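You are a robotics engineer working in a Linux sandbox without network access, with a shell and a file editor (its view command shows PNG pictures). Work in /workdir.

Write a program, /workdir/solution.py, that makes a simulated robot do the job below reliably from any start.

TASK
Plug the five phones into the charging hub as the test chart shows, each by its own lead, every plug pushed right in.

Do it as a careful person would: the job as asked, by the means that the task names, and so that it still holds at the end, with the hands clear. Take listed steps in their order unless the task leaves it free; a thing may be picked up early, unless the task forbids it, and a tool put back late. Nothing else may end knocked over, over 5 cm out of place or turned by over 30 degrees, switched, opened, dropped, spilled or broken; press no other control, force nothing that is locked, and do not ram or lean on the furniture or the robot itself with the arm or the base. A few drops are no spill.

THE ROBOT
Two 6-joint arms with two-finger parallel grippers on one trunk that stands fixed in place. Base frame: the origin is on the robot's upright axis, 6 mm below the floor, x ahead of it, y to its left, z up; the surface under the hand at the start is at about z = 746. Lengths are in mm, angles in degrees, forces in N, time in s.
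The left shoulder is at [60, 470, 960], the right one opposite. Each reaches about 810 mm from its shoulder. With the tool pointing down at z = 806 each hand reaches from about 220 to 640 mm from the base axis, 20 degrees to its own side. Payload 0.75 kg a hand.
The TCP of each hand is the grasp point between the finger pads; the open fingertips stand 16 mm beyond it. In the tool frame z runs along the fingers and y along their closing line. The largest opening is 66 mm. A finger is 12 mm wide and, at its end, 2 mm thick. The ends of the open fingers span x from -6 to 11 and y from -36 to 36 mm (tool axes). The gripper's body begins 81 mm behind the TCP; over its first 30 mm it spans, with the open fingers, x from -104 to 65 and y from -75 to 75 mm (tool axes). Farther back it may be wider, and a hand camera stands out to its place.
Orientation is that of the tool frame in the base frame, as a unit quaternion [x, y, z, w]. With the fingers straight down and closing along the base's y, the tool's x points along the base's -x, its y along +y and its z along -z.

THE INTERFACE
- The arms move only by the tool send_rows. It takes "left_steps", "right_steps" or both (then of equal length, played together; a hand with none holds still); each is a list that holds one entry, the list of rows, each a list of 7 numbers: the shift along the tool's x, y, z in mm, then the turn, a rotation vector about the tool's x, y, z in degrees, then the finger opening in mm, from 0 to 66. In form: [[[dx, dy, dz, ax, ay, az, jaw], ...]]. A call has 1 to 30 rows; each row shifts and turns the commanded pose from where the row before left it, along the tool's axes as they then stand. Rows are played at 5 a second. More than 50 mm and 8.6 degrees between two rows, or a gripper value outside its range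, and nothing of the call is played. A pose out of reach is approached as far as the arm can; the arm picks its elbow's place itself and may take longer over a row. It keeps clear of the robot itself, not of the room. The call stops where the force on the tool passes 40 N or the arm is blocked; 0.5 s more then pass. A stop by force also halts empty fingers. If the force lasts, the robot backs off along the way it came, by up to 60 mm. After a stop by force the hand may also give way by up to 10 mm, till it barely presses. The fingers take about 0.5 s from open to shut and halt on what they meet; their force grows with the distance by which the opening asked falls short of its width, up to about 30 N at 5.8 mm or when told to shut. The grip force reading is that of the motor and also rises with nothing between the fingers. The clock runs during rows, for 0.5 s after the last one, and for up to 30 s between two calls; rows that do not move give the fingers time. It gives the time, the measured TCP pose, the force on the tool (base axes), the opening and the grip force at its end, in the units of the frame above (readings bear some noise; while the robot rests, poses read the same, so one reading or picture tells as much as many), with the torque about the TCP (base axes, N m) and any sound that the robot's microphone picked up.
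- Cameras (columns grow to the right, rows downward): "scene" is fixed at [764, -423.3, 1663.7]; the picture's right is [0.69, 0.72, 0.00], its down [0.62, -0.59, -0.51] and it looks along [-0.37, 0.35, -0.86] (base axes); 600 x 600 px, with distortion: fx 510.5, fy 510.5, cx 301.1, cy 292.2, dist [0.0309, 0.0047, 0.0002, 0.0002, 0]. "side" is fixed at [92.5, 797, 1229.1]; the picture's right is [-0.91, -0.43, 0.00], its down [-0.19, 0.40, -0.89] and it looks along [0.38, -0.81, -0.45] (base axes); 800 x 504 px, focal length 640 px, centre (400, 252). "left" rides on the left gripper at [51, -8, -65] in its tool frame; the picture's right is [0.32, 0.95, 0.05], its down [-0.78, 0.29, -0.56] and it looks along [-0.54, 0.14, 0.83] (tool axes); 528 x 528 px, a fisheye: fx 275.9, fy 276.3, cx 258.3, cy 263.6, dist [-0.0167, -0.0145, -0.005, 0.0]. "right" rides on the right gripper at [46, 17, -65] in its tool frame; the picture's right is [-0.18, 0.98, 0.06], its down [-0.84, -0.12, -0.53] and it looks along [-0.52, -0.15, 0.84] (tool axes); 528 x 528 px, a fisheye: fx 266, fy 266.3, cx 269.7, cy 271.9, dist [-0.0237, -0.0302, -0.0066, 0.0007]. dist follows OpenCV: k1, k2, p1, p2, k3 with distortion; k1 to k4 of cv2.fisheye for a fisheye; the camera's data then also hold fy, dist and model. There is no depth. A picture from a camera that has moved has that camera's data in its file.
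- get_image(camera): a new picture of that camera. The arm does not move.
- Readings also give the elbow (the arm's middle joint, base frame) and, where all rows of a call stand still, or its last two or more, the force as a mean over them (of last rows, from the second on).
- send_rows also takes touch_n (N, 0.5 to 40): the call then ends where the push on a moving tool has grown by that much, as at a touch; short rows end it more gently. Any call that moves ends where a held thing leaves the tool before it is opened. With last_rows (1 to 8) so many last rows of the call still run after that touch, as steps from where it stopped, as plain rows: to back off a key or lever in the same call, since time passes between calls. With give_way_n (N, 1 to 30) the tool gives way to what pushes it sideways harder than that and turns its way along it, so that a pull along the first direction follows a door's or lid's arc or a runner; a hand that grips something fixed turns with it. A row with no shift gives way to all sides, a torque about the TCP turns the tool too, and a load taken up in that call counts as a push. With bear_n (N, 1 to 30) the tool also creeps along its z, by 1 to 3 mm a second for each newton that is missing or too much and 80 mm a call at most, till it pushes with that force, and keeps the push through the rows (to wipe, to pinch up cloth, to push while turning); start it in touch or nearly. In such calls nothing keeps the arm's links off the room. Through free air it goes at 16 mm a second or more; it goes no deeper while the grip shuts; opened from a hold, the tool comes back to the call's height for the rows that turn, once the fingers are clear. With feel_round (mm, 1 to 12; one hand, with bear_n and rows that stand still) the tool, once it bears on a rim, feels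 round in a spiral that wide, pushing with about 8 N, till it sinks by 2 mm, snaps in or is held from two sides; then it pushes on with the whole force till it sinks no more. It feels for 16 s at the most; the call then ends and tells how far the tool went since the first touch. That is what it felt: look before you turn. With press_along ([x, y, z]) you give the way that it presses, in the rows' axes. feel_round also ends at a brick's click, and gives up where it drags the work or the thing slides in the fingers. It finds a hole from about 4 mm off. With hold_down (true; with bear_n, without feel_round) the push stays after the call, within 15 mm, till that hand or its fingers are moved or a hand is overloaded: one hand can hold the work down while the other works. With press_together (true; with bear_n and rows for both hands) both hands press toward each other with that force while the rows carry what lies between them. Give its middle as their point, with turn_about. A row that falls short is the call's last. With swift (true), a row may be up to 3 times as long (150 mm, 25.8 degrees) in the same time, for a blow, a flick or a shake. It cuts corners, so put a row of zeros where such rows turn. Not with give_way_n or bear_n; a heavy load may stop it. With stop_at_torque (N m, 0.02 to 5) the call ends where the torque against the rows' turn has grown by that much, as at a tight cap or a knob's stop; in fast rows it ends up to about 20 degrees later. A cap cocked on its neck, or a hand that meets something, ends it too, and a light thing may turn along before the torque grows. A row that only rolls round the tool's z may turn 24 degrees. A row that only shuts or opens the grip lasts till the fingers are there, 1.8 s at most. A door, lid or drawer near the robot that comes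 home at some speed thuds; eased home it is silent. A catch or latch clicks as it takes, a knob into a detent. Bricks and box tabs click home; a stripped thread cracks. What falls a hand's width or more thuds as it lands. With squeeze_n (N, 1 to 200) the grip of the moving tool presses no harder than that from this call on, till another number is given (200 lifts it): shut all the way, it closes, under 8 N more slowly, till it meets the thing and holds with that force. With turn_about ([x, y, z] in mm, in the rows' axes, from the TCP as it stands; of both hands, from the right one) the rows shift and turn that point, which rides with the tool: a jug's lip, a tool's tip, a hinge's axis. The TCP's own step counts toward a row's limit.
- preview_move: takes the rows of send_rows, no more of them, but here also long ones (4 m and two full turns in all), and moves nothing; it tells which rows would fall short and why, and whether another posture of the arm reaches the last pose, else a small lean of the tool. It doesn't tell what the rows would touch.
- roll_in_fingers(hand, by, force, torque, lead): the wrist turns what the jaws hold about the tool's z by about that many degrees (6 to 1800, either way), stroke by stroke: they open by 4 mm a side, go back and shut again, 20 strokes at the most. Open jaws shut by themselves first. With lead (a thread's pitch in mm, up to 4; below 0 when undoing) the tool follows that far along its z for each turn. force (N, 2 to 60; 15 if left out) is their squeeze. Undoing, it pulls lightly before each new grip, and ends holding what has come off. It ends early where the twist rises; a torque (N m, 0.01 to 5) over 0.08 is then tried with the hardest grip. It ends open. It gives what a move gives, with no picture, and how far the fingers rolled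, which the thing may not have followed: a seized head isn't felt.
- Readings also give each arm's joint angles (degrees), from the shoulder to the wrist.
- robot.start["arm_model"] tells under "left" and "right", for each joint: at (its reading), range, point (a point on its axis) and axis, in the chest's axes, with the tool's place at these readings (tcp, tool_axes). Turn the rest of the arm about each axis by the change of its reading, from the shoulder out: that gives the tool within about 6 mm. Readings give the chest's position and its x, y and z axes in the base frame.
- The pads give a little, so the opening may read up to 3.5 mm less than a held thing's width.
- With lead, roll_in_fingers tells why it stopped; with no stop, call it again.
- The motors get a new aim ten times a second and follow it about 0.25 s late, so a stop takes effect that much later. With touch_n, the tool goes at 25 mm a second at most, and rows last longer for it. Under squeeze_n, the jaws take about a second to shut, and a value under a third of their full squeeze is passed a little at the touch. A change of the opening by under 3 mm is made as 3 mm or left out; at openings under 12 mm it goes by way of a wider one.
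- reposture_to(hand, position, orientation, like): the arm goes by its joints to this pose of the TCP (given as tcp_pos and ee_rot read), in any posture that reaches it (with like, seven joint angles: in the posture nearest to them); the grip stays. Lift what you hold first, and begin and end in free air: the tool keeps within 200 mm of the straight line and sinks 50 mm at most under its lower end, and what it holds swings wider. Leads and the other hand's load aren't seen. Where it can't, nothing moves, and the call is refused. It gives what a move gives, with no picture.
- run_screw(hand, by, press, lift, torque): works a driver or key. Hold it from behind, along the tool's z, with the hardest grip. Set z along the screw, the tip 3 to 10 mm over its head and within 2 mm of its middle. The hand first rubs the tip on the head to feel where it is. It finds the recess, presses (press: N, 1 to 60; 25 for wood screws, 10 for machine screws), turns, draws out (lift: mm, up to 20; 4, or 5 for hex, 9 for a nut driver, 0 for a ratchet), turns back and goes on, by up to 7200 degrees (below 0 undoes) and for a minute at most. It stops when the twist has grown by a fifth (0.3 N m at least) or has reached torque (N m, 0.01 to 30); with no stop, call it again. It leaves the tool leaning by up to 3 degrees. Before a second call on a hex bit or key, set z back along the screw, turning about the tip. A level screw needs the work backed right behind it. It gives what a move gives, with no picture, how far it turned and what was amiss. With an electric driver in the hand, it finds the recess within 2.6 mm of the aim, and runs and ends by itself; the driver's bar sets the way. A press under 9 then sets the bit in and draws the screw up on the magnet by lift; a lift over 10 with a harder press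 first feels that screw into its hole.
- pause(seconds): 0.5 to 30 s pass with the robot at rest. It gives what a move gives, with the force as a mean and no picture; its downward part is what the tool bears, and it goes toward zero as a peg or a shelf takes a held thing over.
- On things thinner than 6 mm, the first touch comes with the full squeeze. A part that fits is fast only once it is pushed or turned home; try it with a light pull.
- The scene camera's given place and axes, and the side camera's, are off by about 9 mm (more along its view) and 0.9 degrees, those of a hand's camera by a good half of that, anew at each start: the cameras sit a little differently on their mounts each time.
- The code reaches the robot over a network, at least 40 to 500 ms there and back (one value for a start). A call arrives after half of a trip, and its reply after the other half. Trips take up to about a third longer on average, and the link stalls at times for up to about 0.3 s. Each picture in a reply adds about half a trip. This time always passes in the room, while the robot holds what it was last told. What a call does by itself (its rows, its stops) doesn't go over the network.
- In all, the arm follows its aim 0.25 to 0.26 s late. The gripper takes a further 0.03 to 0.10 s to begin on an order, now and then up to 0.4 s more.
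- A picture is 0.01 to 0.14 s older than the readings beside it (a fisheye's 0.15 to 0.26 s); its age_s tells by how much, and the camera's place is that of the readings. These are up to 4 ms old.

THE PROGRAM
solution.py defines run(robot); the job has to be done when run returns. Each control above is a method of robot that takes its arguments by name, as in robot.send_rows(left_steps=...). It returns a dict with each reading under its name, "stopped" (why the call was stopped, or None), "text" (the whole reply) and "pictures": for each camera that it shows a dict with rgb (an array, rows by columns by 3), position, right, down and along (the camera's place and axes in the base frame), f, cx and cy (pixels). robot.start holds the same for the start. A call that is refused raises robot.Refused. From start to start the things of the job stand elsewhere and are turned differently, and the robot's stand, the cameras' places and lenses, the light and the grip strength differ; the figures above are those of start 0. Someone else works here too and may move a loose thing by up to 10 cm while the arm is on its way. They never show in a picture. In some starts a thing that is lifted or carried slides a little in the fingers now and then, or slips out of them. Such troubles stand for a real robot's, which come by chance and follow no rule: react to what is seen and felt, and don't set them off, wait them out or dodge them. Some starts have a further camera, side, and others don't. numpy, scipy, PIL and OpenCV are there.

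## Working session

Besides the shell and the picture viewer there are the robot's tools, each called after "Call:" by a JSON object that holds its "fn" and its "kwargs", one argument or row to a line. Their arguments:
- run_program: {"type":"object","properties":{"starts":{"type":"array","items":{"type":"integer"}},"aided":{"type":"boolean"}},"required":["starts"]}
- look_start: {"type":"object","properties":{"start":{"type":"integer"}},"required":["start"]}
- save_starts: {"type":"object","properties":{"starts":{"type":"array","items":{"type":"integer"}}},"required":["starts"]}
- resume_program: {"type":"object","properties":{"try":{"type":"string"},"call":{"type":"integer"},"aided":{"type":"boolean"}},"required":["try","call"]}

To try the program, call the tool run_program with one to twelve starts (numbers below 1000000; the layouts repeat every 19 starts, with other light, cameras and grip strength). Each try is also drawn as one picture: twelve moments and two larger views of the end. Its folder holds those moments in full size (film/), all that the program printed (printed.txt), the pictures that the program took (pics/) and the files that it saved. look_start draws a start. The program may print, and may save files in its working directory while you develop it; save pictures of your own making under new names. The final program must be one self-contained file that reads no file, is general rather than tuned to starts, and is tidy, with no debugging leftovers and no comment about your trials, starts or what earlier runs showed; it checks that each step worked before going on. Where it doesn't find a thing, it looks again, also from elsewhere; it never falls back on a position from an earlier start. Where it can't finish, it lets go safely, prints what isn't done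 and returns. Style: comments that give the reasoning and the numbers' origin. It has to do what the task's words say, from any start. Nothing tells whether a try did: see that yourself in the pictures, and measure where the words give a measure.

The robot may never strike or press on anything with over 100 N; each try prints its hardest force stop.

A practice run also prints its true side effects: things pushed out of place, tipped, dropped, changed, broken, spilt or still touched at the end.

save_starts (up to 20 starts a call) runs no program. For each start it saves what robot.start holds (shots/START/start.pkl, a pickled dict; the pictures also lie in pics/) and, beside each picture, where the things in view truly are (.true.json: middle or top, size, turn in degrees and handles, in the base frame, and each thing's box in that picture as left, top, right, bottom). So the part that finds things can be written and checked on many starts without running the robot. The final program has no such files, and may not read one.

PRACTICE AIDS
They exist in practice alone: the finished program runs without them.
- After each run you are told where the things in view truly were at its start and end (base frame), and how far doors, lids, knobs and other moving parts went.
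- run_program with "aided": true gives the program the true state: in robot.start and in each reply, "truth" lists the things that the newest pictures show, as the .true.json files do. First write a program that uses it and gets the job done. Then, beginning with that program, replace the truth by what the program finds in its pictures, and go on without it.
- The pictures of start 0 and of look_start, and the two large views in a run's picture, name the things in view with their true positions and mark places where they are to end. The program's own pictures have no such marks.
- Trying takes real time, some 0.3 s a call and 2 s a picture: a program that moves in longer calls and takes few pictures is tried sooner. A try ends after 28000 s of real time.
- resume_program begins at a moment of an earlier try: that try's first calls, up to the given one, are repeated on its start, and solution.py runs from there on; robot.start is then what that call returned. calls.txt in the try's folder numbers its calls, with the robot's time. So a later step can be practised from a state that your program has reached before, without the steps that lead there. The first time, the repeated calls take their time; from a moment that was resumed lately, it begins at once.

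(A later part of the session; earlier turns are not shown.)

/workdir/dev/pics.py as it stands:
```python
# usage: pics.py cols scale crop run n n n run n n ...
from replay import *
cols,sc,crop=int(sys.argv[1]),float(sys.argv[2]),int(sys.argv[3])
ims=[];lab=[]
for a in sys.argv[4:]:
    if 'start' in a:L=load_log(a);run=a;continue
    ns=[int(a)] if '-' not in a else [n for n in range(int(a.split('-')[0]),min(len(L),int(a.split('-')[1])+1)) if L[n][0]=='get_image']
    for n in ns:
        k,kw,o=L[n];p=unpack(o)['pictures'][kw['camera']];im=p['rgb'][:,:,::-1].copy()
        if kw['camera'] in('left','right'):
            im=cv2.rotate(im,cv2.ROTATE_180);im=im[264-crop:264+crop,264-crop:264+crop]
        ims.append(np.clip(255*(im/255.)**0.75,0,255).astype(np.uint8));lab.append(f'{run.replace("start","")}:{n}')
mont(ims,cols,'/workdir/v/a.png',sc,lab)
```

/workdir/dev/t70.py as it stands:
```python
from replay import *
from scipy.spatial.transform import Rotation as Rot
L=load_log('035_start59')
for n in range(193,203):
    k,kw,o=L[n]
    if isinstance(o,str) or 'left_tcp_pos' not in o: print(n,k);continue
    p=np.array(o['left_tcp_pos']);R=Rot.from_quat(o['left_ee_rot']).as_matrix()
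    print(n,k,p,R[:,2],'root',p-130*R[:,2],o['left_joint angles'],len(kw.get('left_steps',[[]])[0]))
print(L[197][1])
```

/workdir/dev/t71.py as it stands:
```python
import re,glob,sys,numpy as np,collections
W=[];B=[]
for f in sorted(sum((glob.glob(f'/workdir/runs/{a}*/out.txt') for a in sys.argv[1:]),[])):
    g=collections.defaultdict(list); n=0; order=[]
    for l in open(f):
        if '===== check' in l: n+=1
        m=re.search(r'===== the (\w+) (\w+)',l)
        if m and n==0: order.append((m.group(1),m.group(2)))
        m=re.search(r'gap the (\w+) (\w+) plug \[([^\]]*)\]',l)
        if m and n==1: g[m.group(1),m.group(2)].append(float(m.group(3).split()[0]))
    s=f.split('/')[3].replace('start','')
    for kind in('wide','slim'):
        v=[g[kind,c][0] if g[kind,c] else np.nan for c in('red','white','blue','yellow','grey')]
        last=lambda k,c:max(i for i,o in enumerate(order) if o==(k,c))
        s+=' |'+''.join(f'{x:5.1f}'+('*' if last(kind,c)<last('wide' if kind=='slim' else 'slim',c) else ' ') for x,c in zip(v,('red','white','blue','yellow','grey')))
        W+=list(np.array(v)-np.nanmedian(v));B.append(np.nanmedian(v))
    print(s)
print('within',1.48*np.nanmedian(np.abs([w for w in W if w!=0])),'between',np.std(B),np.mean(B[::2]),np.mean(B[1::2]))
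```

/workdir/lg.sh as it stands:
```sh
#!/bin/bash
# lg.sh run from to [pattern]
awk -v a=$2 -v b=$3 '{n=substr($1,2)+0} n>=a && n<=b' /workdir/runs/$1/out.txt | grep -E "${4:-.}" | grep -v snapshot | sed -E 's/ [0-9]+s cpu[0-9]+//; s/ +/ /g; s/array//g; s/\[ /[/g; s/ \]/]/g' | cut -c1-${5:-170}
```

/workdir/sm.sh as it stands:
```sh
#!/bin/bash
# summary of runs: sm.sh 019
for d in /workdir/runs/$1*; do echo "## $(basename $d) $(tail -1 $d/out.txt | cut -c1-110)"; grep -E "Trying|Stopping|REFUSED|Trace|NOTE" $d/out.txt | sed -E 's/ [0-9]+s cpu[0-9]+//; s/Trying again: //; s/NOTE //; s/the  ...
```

Call:
{"fn": "run_program", "kwargs": {
  "starts": [75,77,78,79,80,81,82,83,84,85,86,87]
}}

```text
start 75: the program ran to its end; ended at 1006 s after 472 calls; force stops 0; side effects: none; picture: runs/039_start75/film.png
truly, at the start (base frame, mm): red test lead middle [326.0, 396.0, 739.0]; wide red plug middle [436.0, 370.0, 741.0], turned -149.0 degrees; slim red plug middle [438.0, 320.0, 741.0], turned -114.0 degrees; white test lead middle [435.0, 235.0, 739.0]; wide white plug middle [536.0, 272.0, 741.0], turned -115.0 degrees; slim white plug middle [579.0, 202.0, 741.0], turned -95.0 degrees; blue test lead middle [258.0, -253.0, 740.0]; wide blue plug middle [315.0, -124.0, 741.0], turned -41.0 degrees; slim blue plug middle [366.0, -195.0, 741.0], turned -35.0 degrees; yellow test lead middle [572.0, 311.0, 739.0]; wide yellow plug middle [670.0, 316.0, 741.0], turned -39.0 degrees; slim yellow plug middle [659.0, 210.0, 741.0], turned -96.0 degrees; grey test lead middle [276.0, -341.0, 740.0]; wide grey plug middle [414.0, -356.0, 741.0], turned -48.0 degrees; slim grey plug middle [331.0, -370.0, 741.0], turned -37.0 degrees; purple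 phone middle [533.0, -132.0, 807.0], turned -96.0 degrees
truly, at the end (base frame, mm): red test lead middle [329.0, 26.0, 762.0]; wide red plug middle [406.0, 78.0, 761.0], turned -96.0 degrees; slim red plug middle [467.0, 48.0, 807.0], turned -97.0 degrees; white test lead middle [340.0, 118.0, 762.0]; wide white plug middle [400.0, 23.0, 761.0], turned -96.0 degrees; slim white plug middle [475.0, 133.0, 807.0], turned -95.0 degrees; blue test lead middle [312.0, -98.0, 753.0]; wide blue plug middle [394.0, -31.0, 761.0], turned -96.0 degrees; slim blue plug middle [449.0, -123.0, 807.0], turned -96.0 degrees; yellow test lead middle [349.0, 7.0, 762.0]; wide yellow plug middle [389.0, -86.0, 761.0], turned -96.0 degrees; slim yellow plug middle [458.0, -38.0, 807.0], turned -95.0 degrees; grey test lead middle [325.0, -155.0, 760.0]; wide grey plug middle [383.0, -140.0, 761.0], turned -96.0 degrees; slim grey plug middle [440.0, -209.0, 807.0], turned -96.0 degrees; orange phone middle [525.0, -217.0, 807.0], turned -96.0 degrees

start 77: the program ran to its end; ended at 1037 s after 476 calls; force stops 0; side effects: none; picture: runs/039_start77/film.png
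truly, at the start (base frame, mm): red test lead middle [501.0, 209.0, 739.0]; wide red plug middle [635.0, 270.0, 741.0], turned -66.0 degrees; slim red plug middle [604.0, 221.0, 740.0], turned -65.0 degrees; white test lead middle [332.0, 171.0, 739.0]; wide white plug middle [398.0, 252.0, 741.0], turned -61.0 degrees; slim white plug middle [453.0, 251.0, 740.0], turned -53.0 degrees; blue test lead middle [292.0, -272.0, 739.0]; wide blue plug middle [438.0, -244.0, 741.0], turned -84.0 degrees; slim blue plug middle [385.0, -302.0, 740.0], turned -66.0 degrees; yellow test lead middle [403.0, 383.0, 739.0]; wide yellow plug middle [476.0, 403.0, 741.0], turned -116.0 degrees; slim yellow plug middle [560.0, 391.0, 740.0], turned -78.0 degrees; grey test lead middle [358.0, -452.0, 739.0]; wide grey plug middle [471.0, -381.0, 741.0], turned -79.0 degrees; slim grey plug middle [486.0, -469.0, 740.0], turned -99.0 degrees; purple phone middle [570.0, -131.0, 807.0], turned -94.0 degrees
truly, at the end (base frame, mm): red test lead middle [368.0, 17.0, 758.0]; wide red plug middle [435.0, 77.0, 761.0], turned -95.0 degrees; slim red plug middle [498.0, 46.0, 807.0], turned -93.0 degrees; white test lead middle [370.0, 115.0, 762.0]; wide white plug middle [431.0, 21.0, 761.0], turned -95.0 degrees; slim white plug middle [504.0, 132.0, 806.0], turned -94.0 degrees; blue test lead middle [341.0, -104.0, 760.0]; wide blue plug middle [427.0, -35.0, 761.0], turned -94.0 degrees; slim blue plug middle [485.0, -126.0, 806.0], turned -94.0 degrees; yellow test lead middle [353.0, -81.0, 759.0]; wide yellow plug middle [423.0, -90.0, 761.0], turned -94.0 degrees; slim yellow plug middle [492.0, -40.0, 806.0], turned -94.0 degrees; grey test lead middle [340.0, -217.0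, 761.0]; wide grey plug middle [419.0, -146.0, 761.0], turned -94.0 degrees; slim grey plug middle [480.0, -211.0, 806.0], turned -94.0 degrees; orange phone middle [564.0, -217.0, 807.0], turned -94.0 degrees

start 78: the program ran to its end; ended at 962 s after 464 calls; force stops 0; side effects: none; picture: runs/039_start78/film.png
truly, at the start (base frame, mm): red test lead middle [473.0, 240.0, 741.0]; wide red plug middle [578.0, 315.0, 744.0], turned -64.0 degrees; slim red plug middle [595.0, 277.0, 743.0], turned -64.0 degrees; white test lead middle [301.0, 166.0, 741.0]; wide white plug middle [421.0, 215.0, 744.0], turned -83.0 degrees; slim white plug middle [432.0, 149.0, 743.0], turned -77.0 degrees; blue test lead middle [326.0, -291.0, 741.0]; wide blue plug middle [428.0, -220.0, 744.0], turned -98.0 degrees; slim blue plug middle [467.0, -333.0, 743.0], turned -100.0 degrees; yellow test lead middle [308.0, 315.0, 741.0]; wide yellow plug middle [335.0, 443.0, 744.0], turned -37.0 degrees; slim yellow plug middle [428.0, 386.0, 743.0], turned -55.0 degrees; grey test lead middle [555.0, -356.0, 741.0]; wide grey plug middle [656.0, -236.0, 744.0], turned -40.0 degrees; slim grey plug middle [643.0, -343.0, 743.0], turned -18.0 degrees; purple phone middle [573.0, -89.0, 808.0], turned -84.0 degrees
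truly, at the end (base frame, mm): red test lead middle [349.0, 104.0, 761.0]; wide red plug middle [404.0, 90.0, 764.0], turned -84.0 degrees; slim red plug middle [473.0, 69.0, 808.0], turned -84.0 degrees; white test lead middle [341.0, 118.0, 755.0]; wide white plug middle [410.0, 34.0, 764.0], turned -84.0 degrees; slim white plug middle [465.0, 152.0, 807.0], turned -84.0 degrees; blue test lead middle [355.0, -118.0, 762.0]; wide blue plug middle [416.0, -22.0, 764.0], turned -83.0 degrees; slim blue plug middle [491.0, -97.0, 807.0], turned -84.0 degrees; yellow test lead middle [353.0, -78.0, 763.0]; wide yellow plug middle [422.0, -77.0, 764.0], turned -85.0 degrees; slim yellow plug middle [483.0, -14.0, 807.0], turned -84.0 degrees; grey test lead middle [362.0, -210.0, 762.0]; wide grey plug middle [428.0, -133.0, 764.0], turned -84.0 degrees; slim grey plug middle [501.0, -181.0, 807.0], turned -83.0 degrees; pink phone middle [547.0, 161.0, 808.0], turned -84.0 degrees

start 79: the program ran to its end; ended at 986 s after 475 calls; force stops 0; side effects: none; picture: runs/039_start79/film.png
truly, at the start (base frame, mm): red test lead middle [396.0, 341.0, 747.0]; wide red plug middle [514.0, 393.0, 749.0], turned -62.0 degrees; slim red plug middle [492.0, 363.0, 747.0], turned -117.0 degrees; white test lead middle [339.0, 108.0, 746.0]; wide white plug middle [356.0, 235.0, 748.0], turned -16.0 degrees; slim white plug middle [429.0, 206.0, 747.0], turned -32.0 degrees; blue test lead middle [272.0, -235.0, 746.0]; wide blue plug middle [423.0, -219.0, 748.0], turned -75.0 degrees; slim blue plug middle [347.0, -239.0, 747.0], turned -72.0 degrees; yellow test lead middle [290.0, 521.0, 747.0]; wide yellow plug middle [407.0, 474.0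, 748.0], turned -93.0 degrees; slim yellow plug middle [366.0, 431.0, 747.0], turned -154.0 degrees; grey test lead middle [440.0, -349.0, 746.0]; wide grey plug middle [554.0, -266.0, 748.0], turned -54.0 degrees; slim grey plug middle [563.0, -385.0, 747.0], turned -101.0 degrees; pink phone middle [499.0, 137.0, 808.0], turned -87.0 degrees
truly, at the end (base frame, mm): red test lead middle [277.0, 80.0, 765.0]; wide red plug middle [353.0, 83.0, 768.0], turned -88.0 degrees; slim red plug middle [426.0, 54.0, 808.0], turned -88.0 degrees; white test lead middle [286.0, 78.0, 767.0]; wide white plug middle [356.0, 28.0, 768.0], turned -88.0 degrees; slim white plug middle [422.0, 133.0, 808.0], turned -87.0 degrees; blue test lead middle [341.0, -26.0, 764.0]; wide blue plug middle [359.0, -28.0, 768.0], turned -87.0 degrees; slim blue plug middle [434.0, -103.0, 808.0], turned -88.0 degrees; yellow test lead middle [300.0, -6.0, 769.0]; wide yellow plug middle [361.0, -82.0, 768.0], turned -88.0 degrees; slim yellow plug middle [430.0, -24.0, 808.0], turned -88.0 degrees; grey test lead middle [300.0, -212.0, 766.0]; wide grey plug middle [364.0, -138.0, 768.0], turned -87.0 degrees; slim grey plug middle [438.0, -182.0, 808.0], turned -86.0 degrees; orange phone middle [516.0, -177.0, 808.0], turned -87.0 degrees

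start 80: the program ran to its end; ended at 976 s after 488 calls; force stops 0; side effects: none; picture: runs/039_start80/film.png
truly, at the start (base frame, mm): red test lead middle [549.0, 332.0, 747.0]; wide red plug middle [687.0, 364.0, 750.0], turned -82.0 degrees; slim red plug middle [630.0, 216.0, 749.0], turned -146.0 degrees; white test lead middle [414.0, 259.0, 747.0]; wide white plug middle [558.0, 257.0, 750.0], turned -125.0 degrees; slim white plug middle [481.0, 135.0, 749.0], turned -117.0 degrees; blue test lead middle [368.0, -234.0, 747.0]; wide blue plug middle [506.0, -289.0, 750.0], turned -126.0 degrees; slim blue plug middle [442.0, -291.0, 749.0], turned -126.0 degrees; yellow test lead middle [402.0, 429.0, 747.0]; wide yellow plug middle [497.0, 445.0, 750.0], turned -62.0 degrees; slim yellow plug middle [542.0, 422.0, 749.0], turned -102.0 degrees; grey test lead middle [529.0, -360.0, 749.0]; wide grey plug middle [642.0, -322.0, 750.0], turned -128.0 degrees; slim grey plug middle [605.0, -369.0, 749.0], turned -134.0 degrees; purple phone middle [581.0, -142.0, 815.0], turned -94.0 degrees
truly, at the end (base frame, mm): red test lead middle [382.0, 94.0, 770.0]; wide red plug middle [445.0, 66.0, 771.0], turned -94.0 degrees; slim red plug middle [509.0, 33.0, 814.0], turned -94.0 degrees; white test lead middle [378.0, 102.0, 770.0]; wide white plug middle [441.0, 9.0, 770.0], turned -94.0 degrees; slim white plug middle [515.0, 117.0, 814.0], turned -93.0 degrees; blue test lead middle [364.0, -137.0, 766.0]; wide blue plug middle [437.0, -48.0, 770.0], turned -94.0 degrees; slim blue plug middle [498.0, -137.0, 814.0], turned -94.0 degrees; yellow test lead middle [373.0, -37.0, 769.0]; wide yellow plug middle [434.0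, -104.0, 770.0], turned -94.0 degrees; slim yellow plug middle [504.0, -52.0, 814.0], turned -93.0 degrees; grey test lead middle [385.0, -256.0, 771.0]; wide grey plug middle [430.0, -161.0, 770.0], turned -94.0 degrees; slim grey plug middle [492.0, -221.0, 815.0], turned -93.0 degrees; orange phone middle [576.0, -227.0, 815.0], turned -94.0 degrees

start 81: the program ran to its end; ended at 1027 s after 519 calls; force stops 0; side effects: none; picture: runs/039_start81/film.png
truly, at the start (base frame, mm): red test lead middle [531.0, 392.0, 734.0]; wide red plug middle [638.0, 346.0, 735.0], turned -87.0 degrees; slim red plug middle [654.0, 377.0, 734.0], turned -84.0 degrees; white test lead middle [422.0, 172.0, 733.0]; wide white plug middle [436.0, 306.0, 735.0], turned -1.0 degrees; slim white plug middle [497.0, 254.0, 734.0], turned -10.0 degrees; blue test lead middle [383.0, -219.0, 733.0]; wide blue plug middle [484.0, -131.0, 735.0], turned -52.0 degrees; slim blue plug middle [513.0, -259.0, 734.0], turned -109.0 degrees; yellow test lead middle [418.0, 501.0, 733.0]; wide yellow plug middle [532.0, 498.0, 735.0], turned -118.0 degrees; slim yellow plug middle [546.0, 474.0, 734.0], turned -84.0 degrees; grey test lead middle [381.0, -329.0, 733.0]; wide grey plug middle [515.0, -331.0, 735.0], turned -114.0 degrees; slim grey plug middle [475.0, -424.0, 734.0], turned -106.0 degrees; pink phone middle [594.0, 207.0, 798.0], turned -83.0 degrees
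truly, at the end (base frame, mm): red test lead middle [384.0, 150.0, 754.0]; wide red plug middle [455.0, 132.0, 754.0], turned -83.0 degrees; slim red plug middle [524.0, 116.0, 798.0], turned -83.0 degrees; white test lead middle [387.0, 159.0, 751.0]; wide white plug middle [462.0, 79.0, 754.0], turned -84.0 degrees; slim white plug middle [514.0, 198.0, 797.0], turned -82.0 degrees; blue test lead middle [402.0, -62.0, 753.0]; wide blue plug middle [468.0, 26.0, 754.0], turned -83.0 degrees; slim blue plug middle [543.0, -47.0, 797.0], turned -83.0 degrees; yellow test lead middle [416.0, -45.0, 751.0]; wide yellow plug middle [474.0, -26.0, 754.0], turned -84.0 degrees; slim yellow plug middle [534.0, 34.0, 797.0], turned -82.0 degrees; grey test lead middle [413.0, -154.0, 753.0]; wide grey plug middle [481.0, -79.0, 754.0], turned -82.0 degrees; slim grey plug middle [553.0, -129.0, 798.0], turned -83.0 degrees; pink phone middle [595.0, 207.0, 798.0], turned -83.0 degrees

start 82: the program ran to its end; ended at 974 s after 473 calls; force stops 0; side effects: none; picture: runs/039_start82/film.png
truly, at the start (base frame, mm): red test lead middle [490.0, 285.0, 751.0]; wide red plug middle [620.0, 304.0, 752.0], turned -83.0 degrees; slim red plug middle [606.0, 231.0, 751.0], turned -105.0 degrees; white test lead middle [432.0, 259.0, 750.0]; wide white plug middle [550.0, 179.0, 752.0], turned -165.0 degrees; slim white plug middle [463.0, 172.0, 751.0], turned -80.0 degrees; blue test lead middle [440.0, -311.0, 752.0]; wide blue plug middle [522.0, -330.0, 752.0], turned -151.0 degrees; slim blue plug middle [569.0, -346.0, 751.0], turned -147.0 degrees; yellow test lead middle [647.0, 413.0, 750.0]; wide yellow plug middle [756.0, 394.0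, 752.0], turned -142.0 degrees; slim yellow plug middle [737.0, 290.0, 751.0], turned -130.0 degrees; grey test lead middle [427.0, -479.0, 750.0]; wide grey plug middle [509.0, -446.0, 752.0], turned -96.0 degrees; slim grey plug middle [580.0, -477.0, 751.0], turned -77.0 degrees; purple phone middle [569.0, -169.0, 815.0], turned -94.0 degrees
truly, at the end (base frame, mm): red test lead middle [360.0, -10.0, 767.0]; wide red plug middle [435.0, 32.0, 772.0], turned -94.0 degrees; slim red plug middle [500.0, 1.0, 815.0], turned -94.0 degrees; white test lead middle [372.0, 77.0, 773.0]; wide white plug middle [431.0, -22.0, 772.0], turned -95.0 degrees; slim white plug middle [506.0, 83.0, 815.0], turned -94.0 degrees; blue test lead middle [363.0, -133.0, 767.0]; wide blue plug middle [427.0, -77.0, 772.0], turned -94.0 degrees; slim blue plug middle [488.0, -163.0, 815.0], turned -96.0 degrees; yellow test lead middle [356.0, -78.0, 774.0]; wide yellow plug middle [423.0, -131.0, 773.0], turned -94.0 degrees; slim yellow plug middle [494.0, -81.0, 815.0], turned -94.0 degrees; grey test lead middle [336.0, -233.0, 770.0]; wide grey plug middle [420.0, -184.0, 772.0], turned -94.0 degrees; slim grey plug middle [482.0, -246.0, 815.0], turned -94.0 degrees; orange phone middle [563.0, -251.0, 815.0], turned -94.0 degrees

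start 83: the program ran to its end; ended at 1117 s after 527 calls; force stops 0; side effects: none; picture: runs/039_start83/film.png
truly, at the start (base frame, mm): red test lead middle [337.0, 349.0, 735.0]; wide red plug middle [422.0, 450.0, 738.0], turned -57.0 degrees; slim red plug middle [443.0, 414.0, 737.0], turned -57.0 degrees; white test lead middle [403.0, 443.0, 737.0]; wide white plug middle [524.0, 404.0, 738.0], turned -117.0 degrees; slim white plug middle [504.0, 367.0, 737.0], turned -117.0 degrees; blue test lead middle [369.0, -239.0, 735.0]; wide blue plug middle [398.0, -129.0, 738.0], turned -49.0 degrees; slim blue plug middle [472.0, -139.0, 737.0], turned -27.0 degrees; yellow test lead middle [432.0, 526.0, 735.0]; wide yellow plug middle [551.0, 481.0, 738.0], turned -102.0 degrees; slim yellow plug middle [541.0, 464.0, 737.0], turned -120.0 degrees; grey test lead middle [571.0, -256.0, 735.0]; wide grey plug middle [709.0, -286.0, 738.0], turned -122.0 degrees; slim grey plug middle [653.0, -337.0, 737.0], turned -92.0 degrees; purple phone middle [574.0, -1.0, 802.0], turned -86.0 degrees
truly, at the end (base frame, mm): red test lead middle [347.0, 120.0, 757.0]; wide red plug middle [413.0, 185.0, 758.0], turned -86.0 degrees; slim red plug middle [481.0, 162.0, 801.0], turned -86.0 degrees; white test lead middle [350.0, 213.0, 757.0]; wide white plug middle [417.0, 130.0, 758.0], turned -87.0 degrees; slim white plug middle [476.0, 246.0, 802.0], turned -86.0 degrees; blue test lead middle [347.0, -9.0, 756.0]; wide blue plug middle [420.0, 74.0, 758.0], turned -86.0 degrees; slim blue plug middle [492.0, -6.0, 802.0], turned -86.0 degrees; yellow test lead middle [346.0, 55.0, 758.0]; wide yellow plug middle [424.0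, 18.0, 758.0], turned -87.0 degrees; slim yellow plug middle [486.0, 78.0, 802.0], turned -86.0 degrees; grey test lead middle [359.0, -116.0, 756.0]; wide grey plug middle [427.0, -38.0, 758.0], turned -87.0 degrees; slim grey plug middle [497.0, -91.0, 802.0], turned -86.0 degrees; pink phone middle [559.0, 252.0, 802.0], turned -86.0 degrees

start 84: the program ran to its end; ended at 1025 s after 507 calls; force stops 0; side effects: none; picture: runs/039_start84/film.png
truly, at the start (base frame, mm): red test lead middle [509.0, 164.0, 746.0]; wide red plug middle [599.0, 205.0, 748.0], turned -68.0 degrees; slim red plug middle [661.0, 129.0, 747.0], turned -82.0 degrees; white test lead middle [286.0, 65.0, 745.0]; wide white plug middle [386.0, 168.0, 748.0], turned -38.0 degrees; slim white plug middle [398.0, 67.0, 747.0], turned -42.0 degrees; blue test lead middle [330.0, -425.0, 747.0]; wide blue plug middle [426.0, -398.0, 748.0], turned -132.0 degrees; slim blue plug middle [471.0, -436.0, 748.0], turned -101.0 degrees; yellow test lead middle [454.0, 262.0, 747.0]; wide yellow plug middle [596.0, 317.0, 748.0], turned -80.0 degrees; slim yellow plug middle [543.0, 235.0, 748.0], turned -37.0 degrees; grey test lead middle [422.0, -527.0, 746.0]; wide grey plug middle [554.0, -494.0, 748.0], turned -83.0 degrees; slim grey plug middle [542.0, -548.0, 747.0], turned -88.0 degrees; orange phone middle [554.0, -355.0, 814.0], turned -97.0 degrees
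truly, at the end (base frame, mm): red test lead middle [380.0, -15.0, 768.0]; wide red plug middle [440.0, -56.0, 769.0], turned -97.0 degrees; slim red plug middle [501.0, -90.0, 814.0], turned -97.0 degrees; white test lead middle [376.0, -15.0, 768.0]; wide white plug middle [433.0, -112.0, 769.0], turned -97.0 degrees; slim white plug middle [511.0, -5.0, 814.0], turned -96.0 degrees; blue test lead middle [352.0, -256.0, 762.0]; wide blue plug middle [427.0, -167.0, 769.0], turned -97.0 degrees; slim blue plug middle [481.0, -261.0, 814.0], turned -97.0 degrees; yellow test lead middle [348.0, -191.0, 768.0]; wide yellow plug middle [420.0, -223.0, 769.0], turned -97.0 degrees; slim yellow plug middle [491.0, -175.0, 814.0], turned -97.0 degrees; grey test lead middle [330.0, -342.0, 769.0]; wide grey plug middle [414.0, -278.0, 769.0], turned -97.0 degrees; slim grey plug middle [471.0, -346.0, 814.0], turned -97.0 degrees; orange phone middle [555.0, -355.0, 814.0], turned -97.0 degrees

start 85: the program ran to its end; ended at 921 s after 479 calls; force stops 0; side effects: none; picture: runs/039_start85/film.png
truly, at the start (base frame, mm): red test lead middle [295.0, 427.0, 740.0]; wide red plug middle [414.0, 368.0, 742.0], turned -134.0 degrees; slim red plug middle [380.0, 340.0, 741.0], turned -134.0 degrees; white test lead middle [409.0, 228.0, 740.0]; wide white plug middle [518.0, 271.0, 742.0], turned -101.0 degrees; slim white plug middle [545.0, 220.0, 741.0], turned -81.0 degrees; blue test lead middle [339.0, -173.0, 740.0]; wide blue plug middle [398.0, -262.0, 742.0], turned -117.0 degrees; slim blue plug middle [439.0, -257.0, 741.0], turned -139.0 degrees; yellow test lead middle [606.0, 363.0, 740.0]; wide yellow plug middle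 [700.0, 270.0, 742.0], turned -165.0 degrees; slim yellow plug middle [598.0, 223.0, 741.0], turned -171.0 degrees; grey test lead middle [467.0, -401.0, 740.0]; wide grey plug middle [593.0, -340.0, 742.0], turned -84.0 degrees; slim grey plug middle [585.0, -430.0, 741.0], turned -63.0 degrees; pink phone middle [579.0, 121.0, 804.0], turned -89.0 degrees
truly, at the end (base frame, mm): red test lead middle [351.0, 50.0, 758.0]; wide red plug middle [432.0, 64.0, 761.0], turned -90.0 degrees; slim red plug middle [500.0, 39.0, 803.0], turned -89.0 degrees; white test lead middle [367.0, 52.0, 761.0]; wide white plug middle [433.0, 11.0, 761.0], turned -90.0 degrees; slim white plug middle [499.0, 120.0, 803.0], turned -89.0 degrees; blue test lead middle [419.0, -35.0, 756.0]; wide blue plug middle [433.0, -43.0, 761.0], turned -88.0 degrees; slim blue plug middle [502.0, -122.0, 803.0], turned -90.0 degrees; yellow test lead middle [361.0, -71.0, 757.0]; wide yellow plug middle [434.0, -96.0, 761.0], turned -89.0 degrees; slim yellow plug middle [501.0, -42.0, 804.0], turned -89.0 degrees; grey test lead middle [363.0, -218.0, 760.0]; wide grey plug middle [435.0, -149.0, 761.0], turned -90.0 degrees; slim grey plug middle [504.0, -203.0, 804.0], turned -89.0 degrees; orange phone middle [583.0, -202.0, 804.0], turned -89.0 degrees

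start 86: the program ran to its end; ended at 965 s after 473 calls; force stops 0; side effects: none; picture: runs/039_start86/film.png
truly, at the start (base frame, mm): red test lead middle [511.0, 338.0, 740.0]; wide red plug middle [599.0, 396.0, 743.0], turned -66.0 degrees; slim red plug middle [659.0, 350.0, 742.0], turned -66.0 degrees; white test lead middle [319.0, 300.0, 742.0]; wide white plug middle [390.0, 254.0, 743.0], turned -92.0 degrees; slim white plug middle [417.0, 207.0, 742.0], turned -142.0 degrees; blue test lead middle [365.0, -265.0, 741.0]; wide blue plug middle [470.0, -191.0, 743.0], turned -64.0 degrees; slim blue plug middle [487.0, -230.0, 742.0], turned -65.0 degrees; yellow test lead middle [286.0, 574.0, 740.0]; wide yellow plug middle [390.0, 550.0, 743.0], turned -152.0 degrees; slim yellow plug middle [363.0, 454.0, 742.0], turned -172.0 degrees; grey test lead middle [426.0, -307.0, 741.0]; wide grey plug middle [555.0, -313.0, 743.0], turned -102.0 degrees; slim grey plug middle [545.0, -354.0, 742.0], turned -102.0 degrees; pink phone middle [585.0, 232.0, 806.0], turned -85.0 degrees
truly, at the end (base frame, mm): red test lead middle [364.0, 134.0, 759.0]; wide red plug middle [442.0, 164.0, 763.0], turned -85.0 degrees; slim red plug middle [512.0, 142.0, 806.0], turned -84.0 degrees; white test lead middle [384.0, 131.0, 762.0]; wide white plug middle [447.0, 109.0, 763.0], turned -86.0 degrees; slim white plug middle [504.0, 224.0, 806.0], turned -83.0 degrees; blue test lead middle [398.0, -42.0, 754.0]; wide blue plug middle [452.0, 53.0, 763.0], turned -85.0 degrees; slim blue plug middle [527.0, -24.0, 806.0], turned -85.0 degrees; yellow test lead middle [400.0, -23.0, 758.0]; wide yellow plug middle [457.0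, -2.0, 763.0], turned -86.0 degrees; slim yellow plug middle [519.0, 59.0, 806.0], turned -84.0 degrees; grey test lead middle [441.0, -79.0, 766.0]; wide grey plug middle [463.0, -59.0, 763.0], turned -85.0 degrees; slim grey plug middle [535.0, -107.0, 806.0], turned -84.0 degrees; pink phone middle [586.0, 232.0, 806.0], turned -85.0 degrees

start 87: the program ran to its end; ended at 1368 s after 663 calls; force stops 0; side effects: none; picture: runs/039_start87/film.png
truly, at the start (base frame, mm): red test lead middle [549.0, 294.0, 750.0]; wide red plug middle [675.0, 305.0, 752.0], turned -56.0 degrees; slim red plug middle [665.0, 264.0, 751.0], turned -119.0 degrees; white test lead middle [353.0, 297.0, 750.0]; wide white plug middle [489.0, 337.0, 752.0], turned -93.0 degrees; slim white plug middle [460.0, 207.0, 751.0], turned -112.0 degrees; blue test lead middle [334.0, -150.0, 752.0]; wide blue plug middle [470.0, -176.0, 753.0], turned -104.0 degrees; slim blue plug middle [429.0, -177.0, 751.0], turned -57.0 degrees; yellow test lead middle [361.0, 464.0, 750.0]; wide yellow plug middle [435.0, 541.0, 752.0], turned -85.0 degrees; slim yellow plug middle [512.0, 457.0, 751.0], turned -109.0 degrees; grey test lead middle [502.0, -253.0, 750.0]; wide grey plug middle [598.0, -227.0, 752.0], turned -122.0 degrees; slim grey plug middle [640.0, -303.0, 751.0], turned -117.0 degrees; purple phone middle [582.0, -58.0, 818.0], turned -88.0 degrees
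truly, at the end (base frame, mm): red test lead middle [357.0, 154.0, 772.0]; wide red plug middle [427.0, 136.0, 773.0], turned -89.0 degrees; slim red plug middle [493.0, 112.0, 818.0], turned -88.0 degrees; white test lead middle [357.0, 169.0, 774.0]; wide white plug middle [429.0, 81.0, 772.0], turned -90.0 degrees; slim white plug middle [490.0, 198.0, 818.0], turned -88.0 degrees; blue test lead middle [411.0, 31.0, 767.0]; wide blue plug middle [431.0, 24.0, 772.0], turned -88.0 degrees; slim blue plug middle [497.0, -60.0, 818.0], turned -88.0 degrees; yellow test lead middle [365.0, -37.0, 767.0]; wide yellow plug middle [432.0, -31.0, 772.0], turned -89.0 degrees; slim yellow plug middle [495.0, 26.0, 817.0], turned -88.0 degrees; grey test lead middle [391.0, -86.0, 771.0]; wide grey plug middle [433.0, -88.0, 773.0], turned -87.0 degrees; slim grey plug middle [500.0, -145.0, 818.0], turned -90.0 degrees; pink phone middle [575.0, 200.0, 818.0], turned -88.0 degrees
```

```bash
cd /workdir && ./sm.sh 039 40 | grep -v "put down\|crossing"; python3 dev/t71.py 039
```

```text
## 039_start75 [472 1006s cpu78] All five phones are plugged in as the chart shows.
## 039_start77 [476 1036s cpu78] All five phones are plugged in as the chart shows.
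## 039_start78 [464 962s cpu82] All five phones are plugged in as the chart shows.
[202] left arm was stopped (out of reach).
[416] check slim yellow False [np.float64(0.540559227989318), np.float64
## 039_start79 [475 986s cpu74] All five phones are plugged in as the chart shows.
[226] missed wide yellow [-0.28 0. ] [-1.4 -0.41 -4.35]
## 039_start80 [488 976s cpu79] All five phones are plugged in as the chart shows.
[371] missed wide red [1.35 0. ] [2.36 -6.71 1.63]
## 039_start81 [519 1027s cpu80] All five phones are plugged in as the chart shows.
[275] missed slim white [1.09 0. ] [2.8 0.37 0.01]
[295] missed slim white [1.09 0.9 ] [2.31 1.23 0.81]
[460] check slim grey False [np.float64(0.8381603342462384), np.float64(
## 039_start82 [473 974s cpu71] All five phones are plugged in as the chart shows.
[131] missed slim blue [-0.6 0. ] [1.49 2.17 -0.62]
## 039_start83 [527 1117s cpu86] All five phones are plugged in as the chart shows.
[193] blocked [3.95 2.12 7.99] [-9.1 -0.3 15.1]
[195] slim yellow is hemmed in.
[429] check slim blue False [np.float64(0.7542603207531128), np.float64(
[484] check slim red False [np.float64(0.31698546198537253), np.float64(
## 039_start84 [507 1025s cpu85] All five phones are plugged in as the chart shows.
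[462] missed wide red [0.75 0. ] [1.25 -2.12 -0.71]
## 039_start85 [479 921s cpu73] All five phones are plugged in as the chart shows.
[340] missed slim red [0.48 0. ] [0.7 -2.66 -2.12]
## 039_start86 [473 965s cpu76] All five phones are plugged in as the chart shows.
[154] missed slim blue [-1.16 0. ] [2.98 -0.07 -0.33]
[271] wide white was not gripped cleanly.
## 039_start87 [663 1368s cpu95] All five phones are plugged in as the chart shows.
[361] missed wide grey [-0.46 0. ] [20.19 -0.24 6.94]
[373] missed wide grey [-0.46 0.9 ] [8.3 -5.83 1.29]
[379] wide grey has shifted in fingers.
[484] wide grey does not stay where it can be taken.
[567] haul slim red [672.64 267.48 753.16] [474.9 328.56 753.16] 0 [339.
039_75 | -0.3  -0.1  -0.0* -0.1  -0.1  | -0.7* -0.6* -0.4  -0.9* -0.9*
039_77 | -0.0  -0.2  -0.3* -0.3  -0.2* | -0.1* -0.5* -0.6  -0.4* -0.8 
039_78 |  0.1   0.1   0.1* -0.5  -0.3* | -0.3* -0.2* -0.4   0.5* -0.8 
039_79 |  0.3   0.4  -0.4   4.4  -0.2* |  0.1* -0.1*  1.0* -1.1* -0.7 
039_80 | -0.4  -0.0  -0.5* -0.4  -0.1* |  0.0* -0.2* -0.5  -0.7* -0.5 
039_81 | -0.0* -0.2  -0.4* -0.3  -0.1* | -1.2  -0.2*  0.2  -1.7*  0.8 
039_82 | -0.5  -0.5  -0.6  -0.2   0.0* | -0.1* -0.7* -0.6* -0.7* -0.4 
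039_83 | -0.1   0.3   0.2* -0.2  -0.2* |  0.1* -0.5*  0.8  -0.8* -0.6 
039_84 | -0.7  -0.5  -0.4* -0.5  -0.3* | -0.7*  0.4* -0.6  -0.6* -1.1 
039_85 | -0.2  -0.5  -0.8  -0.1   0.0* | -0.3* -0.3* -1.0* -0.9* -0.8 
039_86 |  0.2  -0.2  -0.2* -0.4  -0.5* | -0.5* -0.1* -0.2  -0.9* -0.2 
039_87 |  0.1   0.4  -0.1  -0.5  -0.1  | -0.6* -0.5* -0.2*  0.4* -0.4*
within 0.31079999999999997 between 0.24972762940629714 -0.1775 -0.45916666666666667
```

```bash
cd /workdir && ./lg.sh 039_start78 198 203 "ROBOT|put" 200; sed -i "s/035_start59/039_start78/; s/range(193,203)/range(199,203)/; \$d" dev/t70.py; (cd dev; python3 t70.py); ./lg.sh 039_start87 335 530 "=====|pick|shut|fit|NOTE|Try|push (0|3|6|9|12|15|18) " 125 | head -70
```

```text
[199] NOTE put down the wide yellow plug [290. -60. 744.68] -50 0 0.97
[201] ROBOT: ["left hand out of reach, approached as far as the arm can: row 2 (row 2: the arm would meet the robot's body; short by 6.0 mm and 0.0 degrees)"]
199 get_image
200 send_rows [273.3 -65.  770. ] [ 0.33 -0.4  -0.85] root [230.17 -13.01 881.07] [72.1, 43.7, 0.0, 86.8, -29.8, 22.8, 41.6] 15
201 send_rows [273.  -64.8 764.5] [ 0.33 -0.4  -0.86] root [229.95 -13.28 875.82] [72.1, 44.4, 0.0, 86.7, -30.2, 22.4, 42.0] 3
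202 reposture_to [272.7 -64.9 764.4] [ 0.33 -0.4  -0.86] root [230.04 -13.07 875.73] [72.1, 44.4, 0.0, 86.7, -30.0, 22.4, 41.8] 0
[337] pick right gaps 6.0 6.0 hue [1. 1.] z [0.52 0. -0.86] q [34. 29. 111. 45. 47. -121.]
[341] shut [-0.61 -1.66 -0.14] 15.5
[345] fit [3.07, 3.15, 3.15, 3.09] [1.1 0.18 0.42] [0.24 -2.27 -1.31]
[352] push 0 [1.38 -0.75 -0.61] [-2.42 -3.22 0.6] 15.5
[353] push 3 [1.47 -0.57 -0.87] [-5.24 -1.01 0.8] 15.5
[354] push 6 [1.54 -0.52 -0.84] [-10.86 -1.42 1.7] 15.5
[355] push 9 [2.18 0.08 -0.09] [-14.6 -2.58 3.1] 15.4
[356] push 12 [4.13 0.06 1.33] [-14.88 -1.87 1.2] 15.4
[357] push 15 [4.75 0.33 1.44] [-19.77 -4.3 2.4] 15.4
[358] push 18 [5.85 0.32 1.15] [-21.03 -3.16 2.2] 15.4
[361] NOTE missed the wide grey plug [-0.46 0.] [20.19 -0.24 6.94]
[369] fit [2.81, 2.83, 2.8, 2.88] [3.52 0.25 1.] [-0.55 -6.4 -0.4]
[372] push 0 [1.93 -0.82 0.69] [-2.79 -2.5 -0.2] 15.4
[373] push 3 [8.3 -5.83 1.29] [-2.08 -2.33 -0.2] 15.4
[373] NOTE missed the wide grey plug [-0.46 0.9] [8.3 -5.83 1.29]
[379] fit [3.25, 3.21, 3.21, 3.31] [6.18 0.77 2.34] [-0.01 -2.43 -0.99]
[379] Trying again: the wide grey plug has shifted in the fingers.
[381] NOTE put down the wide grey plug [290. 30. 753.16] 75 0 1.0
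[386] ===== the wide grey plug
[396] pick right gaps 6.0 4.5 hue [0.98 0.98] z [0.52 0. -0.86] q [61. 33. 104. 24. 14. -34.]
[400] shut [0.91 -0.96 -0.07] 17.0
[403] NOTE put down the wide grey plug [290. 30. 753.16] 75 0 1.0
[416] pick right gaps 6.0 6.0 hue [1. 1.] z [0.42 -0. -0.91] q [62. 34. 98. 0. 23. -2.]
[420] shut [0.43 -0.55 -0.37] 17.1
[423] NOTE put down the wide grey plug [290. 30. 753.16] 75 0 1.0
[434] pick right gaps 6.0 6.0 hue [1. 1.] z [0.42 0. -0.91] q [62. 35. 97. 3. 24. -8.]
[438] shut [1.02 -0.66 -0.19] 17.1
[441] NOTE put down the wide grey plug [290. 30. 753.16] 75 0 0.98
[452] pick right gaps 6.0 6.0 hue [1. 1.] z [0.52 -0. -0.86] q [62. 34. 102. 5. 14. -8.]
[456] shut [0.3 1.21 -0.06] 17.1
[459] NOTE put down the wide grey plug [290. 60. 753.16] 75 0 1.0
[472] pick right gaps 6.0 6.0 hue [1. 1.] z [0.52 0. -0.86] q [64. 37. 97. 0. 17. -3.]
[476] shut [0.57 -1.94 -0.14] 17.0
[479] NOTE put down the wide grey plug [290. 60. 753.16] 75 0 1.0
[484] Trying again: the wide grey plug does not stay where it can be taken.
[484] ===== the slim grey plug
[491] pick right gaps 6.0 6.0 hue [0.95 1.] z [0.52 -0. -0.86] q [45. 44. 82. -32. 68. 120.]
[495] shut [-1.05 1.82 -0.09] 11.5
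[498] fit [3.61, 3.65, 3.61, 3.65] [-0.98 -0.02 0.71] [0.09 -0.2 -2.53]
[501] push 0 [0.49 0.92 -0.17] [-6.61 -3.06 2.5] 11.5
[502] push 3 [0.67 0.94 -0.3] [-11.34 -3.79 4.5] 11.5
[503] push 6 [2.09 0.32 0.17] [-8.62 -3.09 1.3] 11.5
[504] push 9 [4.82 -0.05 -0.07] [-11.48 -1.89 -0.2] 11.5
[505] push 12 [6.44 -0.22 -0.04] [-13.77 1.1 -1.1] 11.5
[506] push 15 [6.51 0.08 -0.08] [-19.1 0.29 0.6] 11.5
[509] ===== the wide grey plug
[517] pick right gaps 6.0 6.0 hue [0.99 1.] z [0.52 -0. -0.86] q [60. 36. 98. 26. 19. -40.]
[522] shut [1.17 0.69 -0.17] 7.7
[526] NOTE put down the wide grey plug [500. -420. 753.16] -75 -40 1.0
```

```bash
cd /workdir && ./lg.sh 039_start87 100 336 "=====|shut|NOTE" 100; ./lg.sh 039_start87 527 560 "=====|shut|NOTE" 100; cd dev; python3 pics.py 4 0.7 264 039_start87 337 345 369 379 396 403 416 517
```

```text
[104] ===== the slim blue plug
[114] shut [1.04 1.94 -0.24] 11.5
[132] ===== the wide blue plug
[143] shut [0.21 -1.32 -0.49] 15.5
[165] ===== the slim yellow plug
[174] shut [-0.31 0.58 0.64] 11.5
[192] ===== the wide yellow plug
[203] shut [-0.07 -0.37 0.04] 15.5
[218] ===== the slim white plug
[227] shut [1.15 3.2 -0.13] 11.5
[243] ===== the wide white plug
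[260] shut [3.5 -3.25 2.77] 15.7
[263] NOTE put down the wide white plug [470. 390. 753.16] 25 0 1.0
[277] shut [1.81 0.04 0.13] 15.4
[294] ===== the wide grey plug
[306] shut [-1.26 -0.4 -0.07] 15.8
[309] NOTE put down the wide grey plug [590. -270. 753.16] 75 0 0.99
[323] shut [1.67 1.68 -0.18] 15.8
[327] NOTE put down the wide grey plug [320. -150. 753.16] 75 0 1.0
[542] shut [0.44 -0.43 -0.29] 15.7
[560] ===== the slim red plug
```

View /workdir/v/a.png

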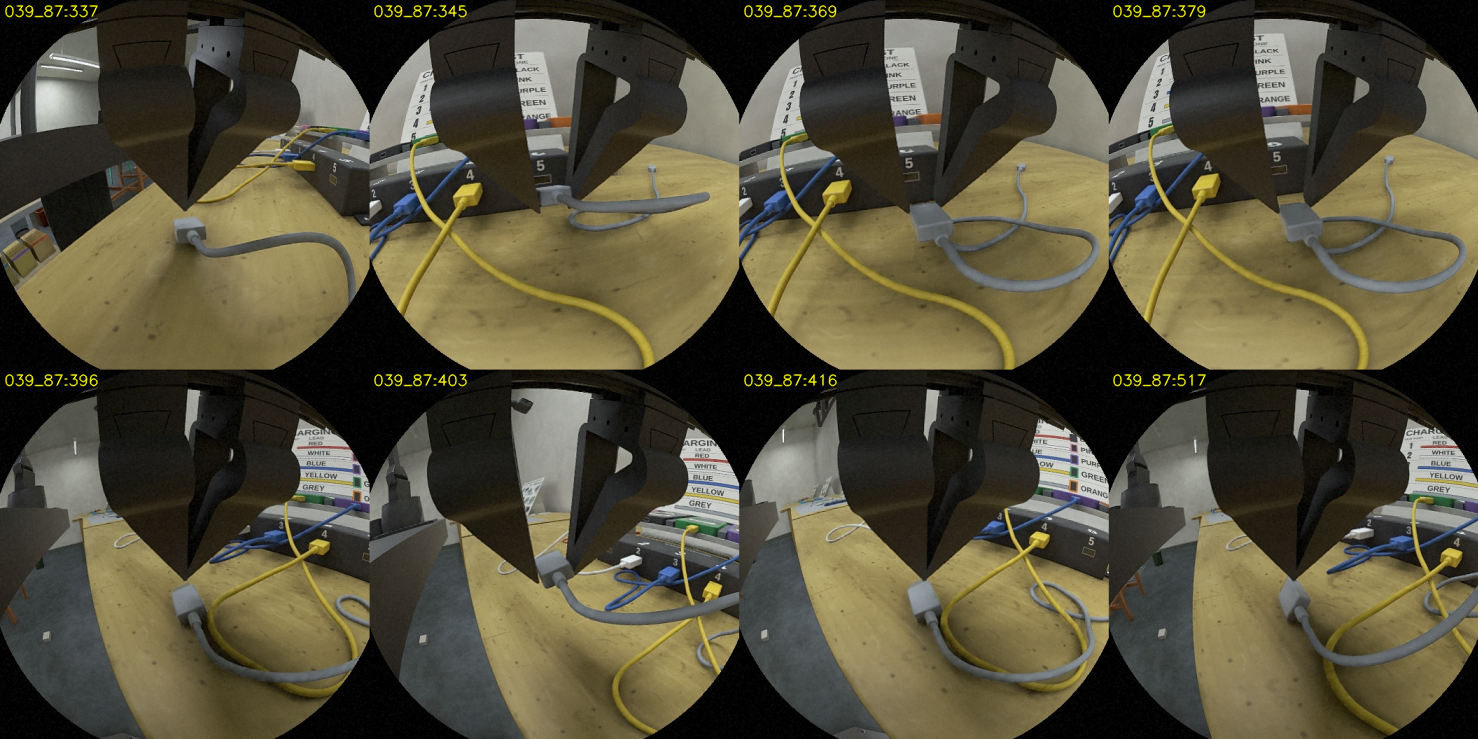

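```bash
cd /workdir && sed -n '/^class Hold/,$p' src/50_plugs.py; grep -n "CLEAR =" src/*.py; cat dev/t58.py | head -30
```

```text
class Hold:
    """A plug between an arm's fingers: its middle and axes in the tool frame."""

    # How far it may sit from where it was meant to: along, across, up (mm); roll, pitch, yaw. The pads fix
    # three of these; in their own plane it can slide and pivot.
    PLAY = np.r_[1.5, 0.5, 0.8, np.radians([2.0, 2.5, 1.5])]
    NOISE = np.array([0, 0.7, 0.35, 0.7, 0.35, 0.7])        # within that play, the share of a finding that is noise

    def __init__(self, arm, shape, centre, axes):
        self.arm, self.shape, self.centre, self.axes = arm, shape, centre, axes

    @property
    def tip(self):
        return self.centre + self.axes @ self.shape.tip

    def tool_pose(self, centre, axes):
        """Where the tool has to be for the plug to have this pose."""
        R = axes @ self.axes.T
        return centre - R @ self.centre, R

    def at_port(self, port, tip):
        """The tool's pose with the plug in line with a port and its tip at this place of the port's frame."""
        return self.tool_pose(port.centre + port.axes @ (tip - self.shape.tip), port.axes)

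    def changed(self, change):
        return Hold(self.arm, self.shape, self.centre + self.axes @ change[:3], self.axes @ turn(change[3:]))

    def pixels(self, view, points, changes):
        """Where points of the plug appear, for each of these small changes of its pose."""
        eye, eye_axes = view.chain.mount()
        points = changes[:, None, :3] + points @ Rotation.from_rotvec(-changes[:, 3:]).as_matrix()
        return view.lens.project((points - (eye - self.centre) @ self.axes) @ (self.axes.T @ eye_axes)).astype(np.float32)

    def strangeness(self, view, hue):
        """How unlike the plug each pixel is, from 0 to 1. Its colour is taken from where it is meant to be."""
        rgb = blur(view.rgb.astype(np.float32), 1.0)
        top = self.pixels(view, self.shape.top, np.zeros((1, 6)))
        colours = cv2.remap(rgb, top, None, cv2.INTER_LINEAR)[0]
        fitting = cv2.remap(hue_maps(rgb, view.lens)[hue], top, None, cv2.INTER_LINEAR)[0]
        colour = np.median(colours[fitting >= np.median(fitting)], axis=0)
        brighter = np.log((rgb.sum(-1) + 9) / (colour.sum() + 9))
        # Within the hand's shadow the plug is about half as bright as outside it.
        off = ((chroma(rgb) - chroma(colour)) ** 2).sum(-1) / (0.12 + 0.25 * np.linalg.norm(chroma(colour) - chroma(view.lens.white))) ** 2
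        return 1 - np.exp(-off - (brighter / np.where(brighter > 0, 1.0, 0.55)) ** 4).astype(np.float32)

    def agreement(self, view, strange, sigma):
        """Rates small changes of this pose: contrast across the edges, an even top, and something else ahead."""
        eye = view.chain.mount()[0]
        shape, own_eye = self.shape, (eye - self.centre) @ self.axes

        def behind_fingers(points):
            return np.any([hidden(self.centre + points @ self.axes.T, eye, (FINGER + [0, view.width / 2, 0]) * [1, sense, 1])
                           for sense in (1, -1)], 0)

        runs, owners = shape.edges(own_eye)
        covered = behind_fingers(runs)
        for part, corners in zip((0, 2, -1), shape.corners):
            covered |= hidden(runs, own_eye, corners) & (owners != part)[:, None]
        runs = runs[covered.sum(1) < 2].reshape(-1, 3)
        top = shape.top[~behind_fingers(shape.top)]
        if len(runs) < 18 or len(top) < 10:
            return lambda changes: np.full(len(changes), -10.0)
        rgb = 100 * np.log(blur(view.rgb.astype(np.float32), sigma) + 40)
        slopes = [cv2.Scharr(rgb, -1, *axis, scale=1 / 32) for axis in ((1, 0), (0, 1))]
        strange = blur(strange, sigma)
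        flaws = 0.5 * np.sqrt(np.linalg.norm(slopes, axis=(0, 3))) + 3 * strange
        ahead = plane_grid(shape.tip + [1, 0, shape.height / 2], *np.eye(3)[:2], 2, 2, 2.0).reshape(-1, 3)

        def rate(changes):
            on_edges = self.pixels(view, runs, changes)
            gx, gy = (cv2.remap(slope, on_edges, None, cv2.INTER_CUBIC).reshape(len(changes), -1, 3, 3).mean(2) for slope in slopes)
            along = on_edges[:, 2::3] - on_edges[:, ::3]
            length = np.linalg.norm(along, axis=-1) + 1e-6
            contrast = np.linalg.norm(gx * along[..., 1:] - gy * along[..., :1], axis=-1) / length
            # The square root lets faint edges count beside strong ones.
            return (np.average(np.sqrt(contrast), axis=1, weights=length)
                    + 0.7 * cv2.remap(strange, self.pixels(view, ahead, changes), None, cv2.INTER_LINEAR).mean(1)
                    - cv2.remap(flaws, self.pixels(view, top, changes), None, cv2.INTER_LINEAR, borderValue=5).mean(1))

        return rate

    def measured(self, view, hue, in_port=False):
        """The hold that the picture shows, and how clear its edges are.

        Random poses are tried and drawn in round the best of them (the cross-entropy method), first on a blurred
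        picture. They start from several pitches in case the plug has pivoted; in a port, from several depths.
        """
        chance, results, strange = np.random.default_rng(0), [], self.strangeness(view, hue)
        free = np.array([1, 0, 0, 0, 0, 0] if in_port else [1, 0, 1, 0, 1, 0], bool)
        for way, width in ((0, 0.7), (0, 2.0), (-1, 2.0), (1, 2.0)):
            total = np.array([-4.5 * abs(way) + 1.5 * way, 0, 0, 0, 0, 0] if in_port else [0, 0, 0, 0, way / 4, 0])
            for sigma, spread in ((1.2 * width, np.where(free, width, 0.7)), (0.7, 0.5)):
                rate = self.changed(total).agreement(view, strange, sigma)
                mean, covariance = np.zeros(6), np.diag((self.PLAY * spread) ** 2)
                for _ in range(10):
                    changes = chance.multivariate_normal(mean, covariance, 300)
                    off = ((total + changes) / self.PLAY) ** 2
                    score = rate(changes) - np.where(free, 0.03 * np.log1p(off), 0.015 * off).sum(1)
                    best = changes[np.argsort(-score)[:40]]
                    mean, covariance = best.mean(0), 0.75 * np.cov(best.T) + 0.25 * covariance
                total = total + mean
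            results.append((score.max(), total))
        clarity, total = max(results, key=lambda result: result[0])
        print('fit', [round(float(r[0]), 2) for r in results], total[:3], np.degrees(total[3:]))  #DBG
        return self.changed(total - self.NOISE * np.clip(total, -self.PLAY, self.PLAY)), clarity


src/50_plugs.py:9:CLEAR = 2.3         # a plug in plain view has a clarity of 2.7 to 5, one behind a cable about 2 or less
from t52 import *
from multiprocessing import Pool
S.print=lambda *a:None
R=pickle.load(open('/tmp/fits57.pkl','rb'))
def one(i):
    f=R[i];h,c=S.Hold(None,f['shape'],f['centre'],f['axes']).measured(f['view'],*f['args']);return h.centre,h.axes,c
def report(N):
    A=[];key=[]
    for f,n in zip(R,N):
        if not f['ok']:continue
        P=f['P'];k=np.argmax(P[:,1]>3.0);o=S.Hold(None,f['shape'],*f['out'][:2]);g=S.Hold(None,f['shape'],f['centre'],f['axes']);h=S.Hold(None,f['shape'],*n[:2])
        A.append([P[k,2:]+((x.tip-o.tip)@o.axes)[1:] for x in(g,o,h)]);key.append(f['run']+f['side'])
    A=np.array(A);key=np.array(key);B=A.copy()
    for k in set(key):B[key==k]-=np.median(A[key==k],0)
    print('grasp,old,new mean',A.mean(0).ravel(),'std',A.std(0).ravel(),'within',B.std(0).ravel(),'z>1.3',(abs(A[...,1]-A[...,1].mean(0))>1.3).sum(0), 'clar',np.percentile([n[2] for n in N],[0,1,5,50]))
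    return A
if __name__=='__main__':
    N=Pool().map(one,range(len(R)));pickle.dump(N,open('/tmp/N58.pkl','wb'));A=report(N)
    for s in(.3,.5,.7,1):print(s,(A[:,0]+s*(A[:,2]-A[:,0])).std(0))
```

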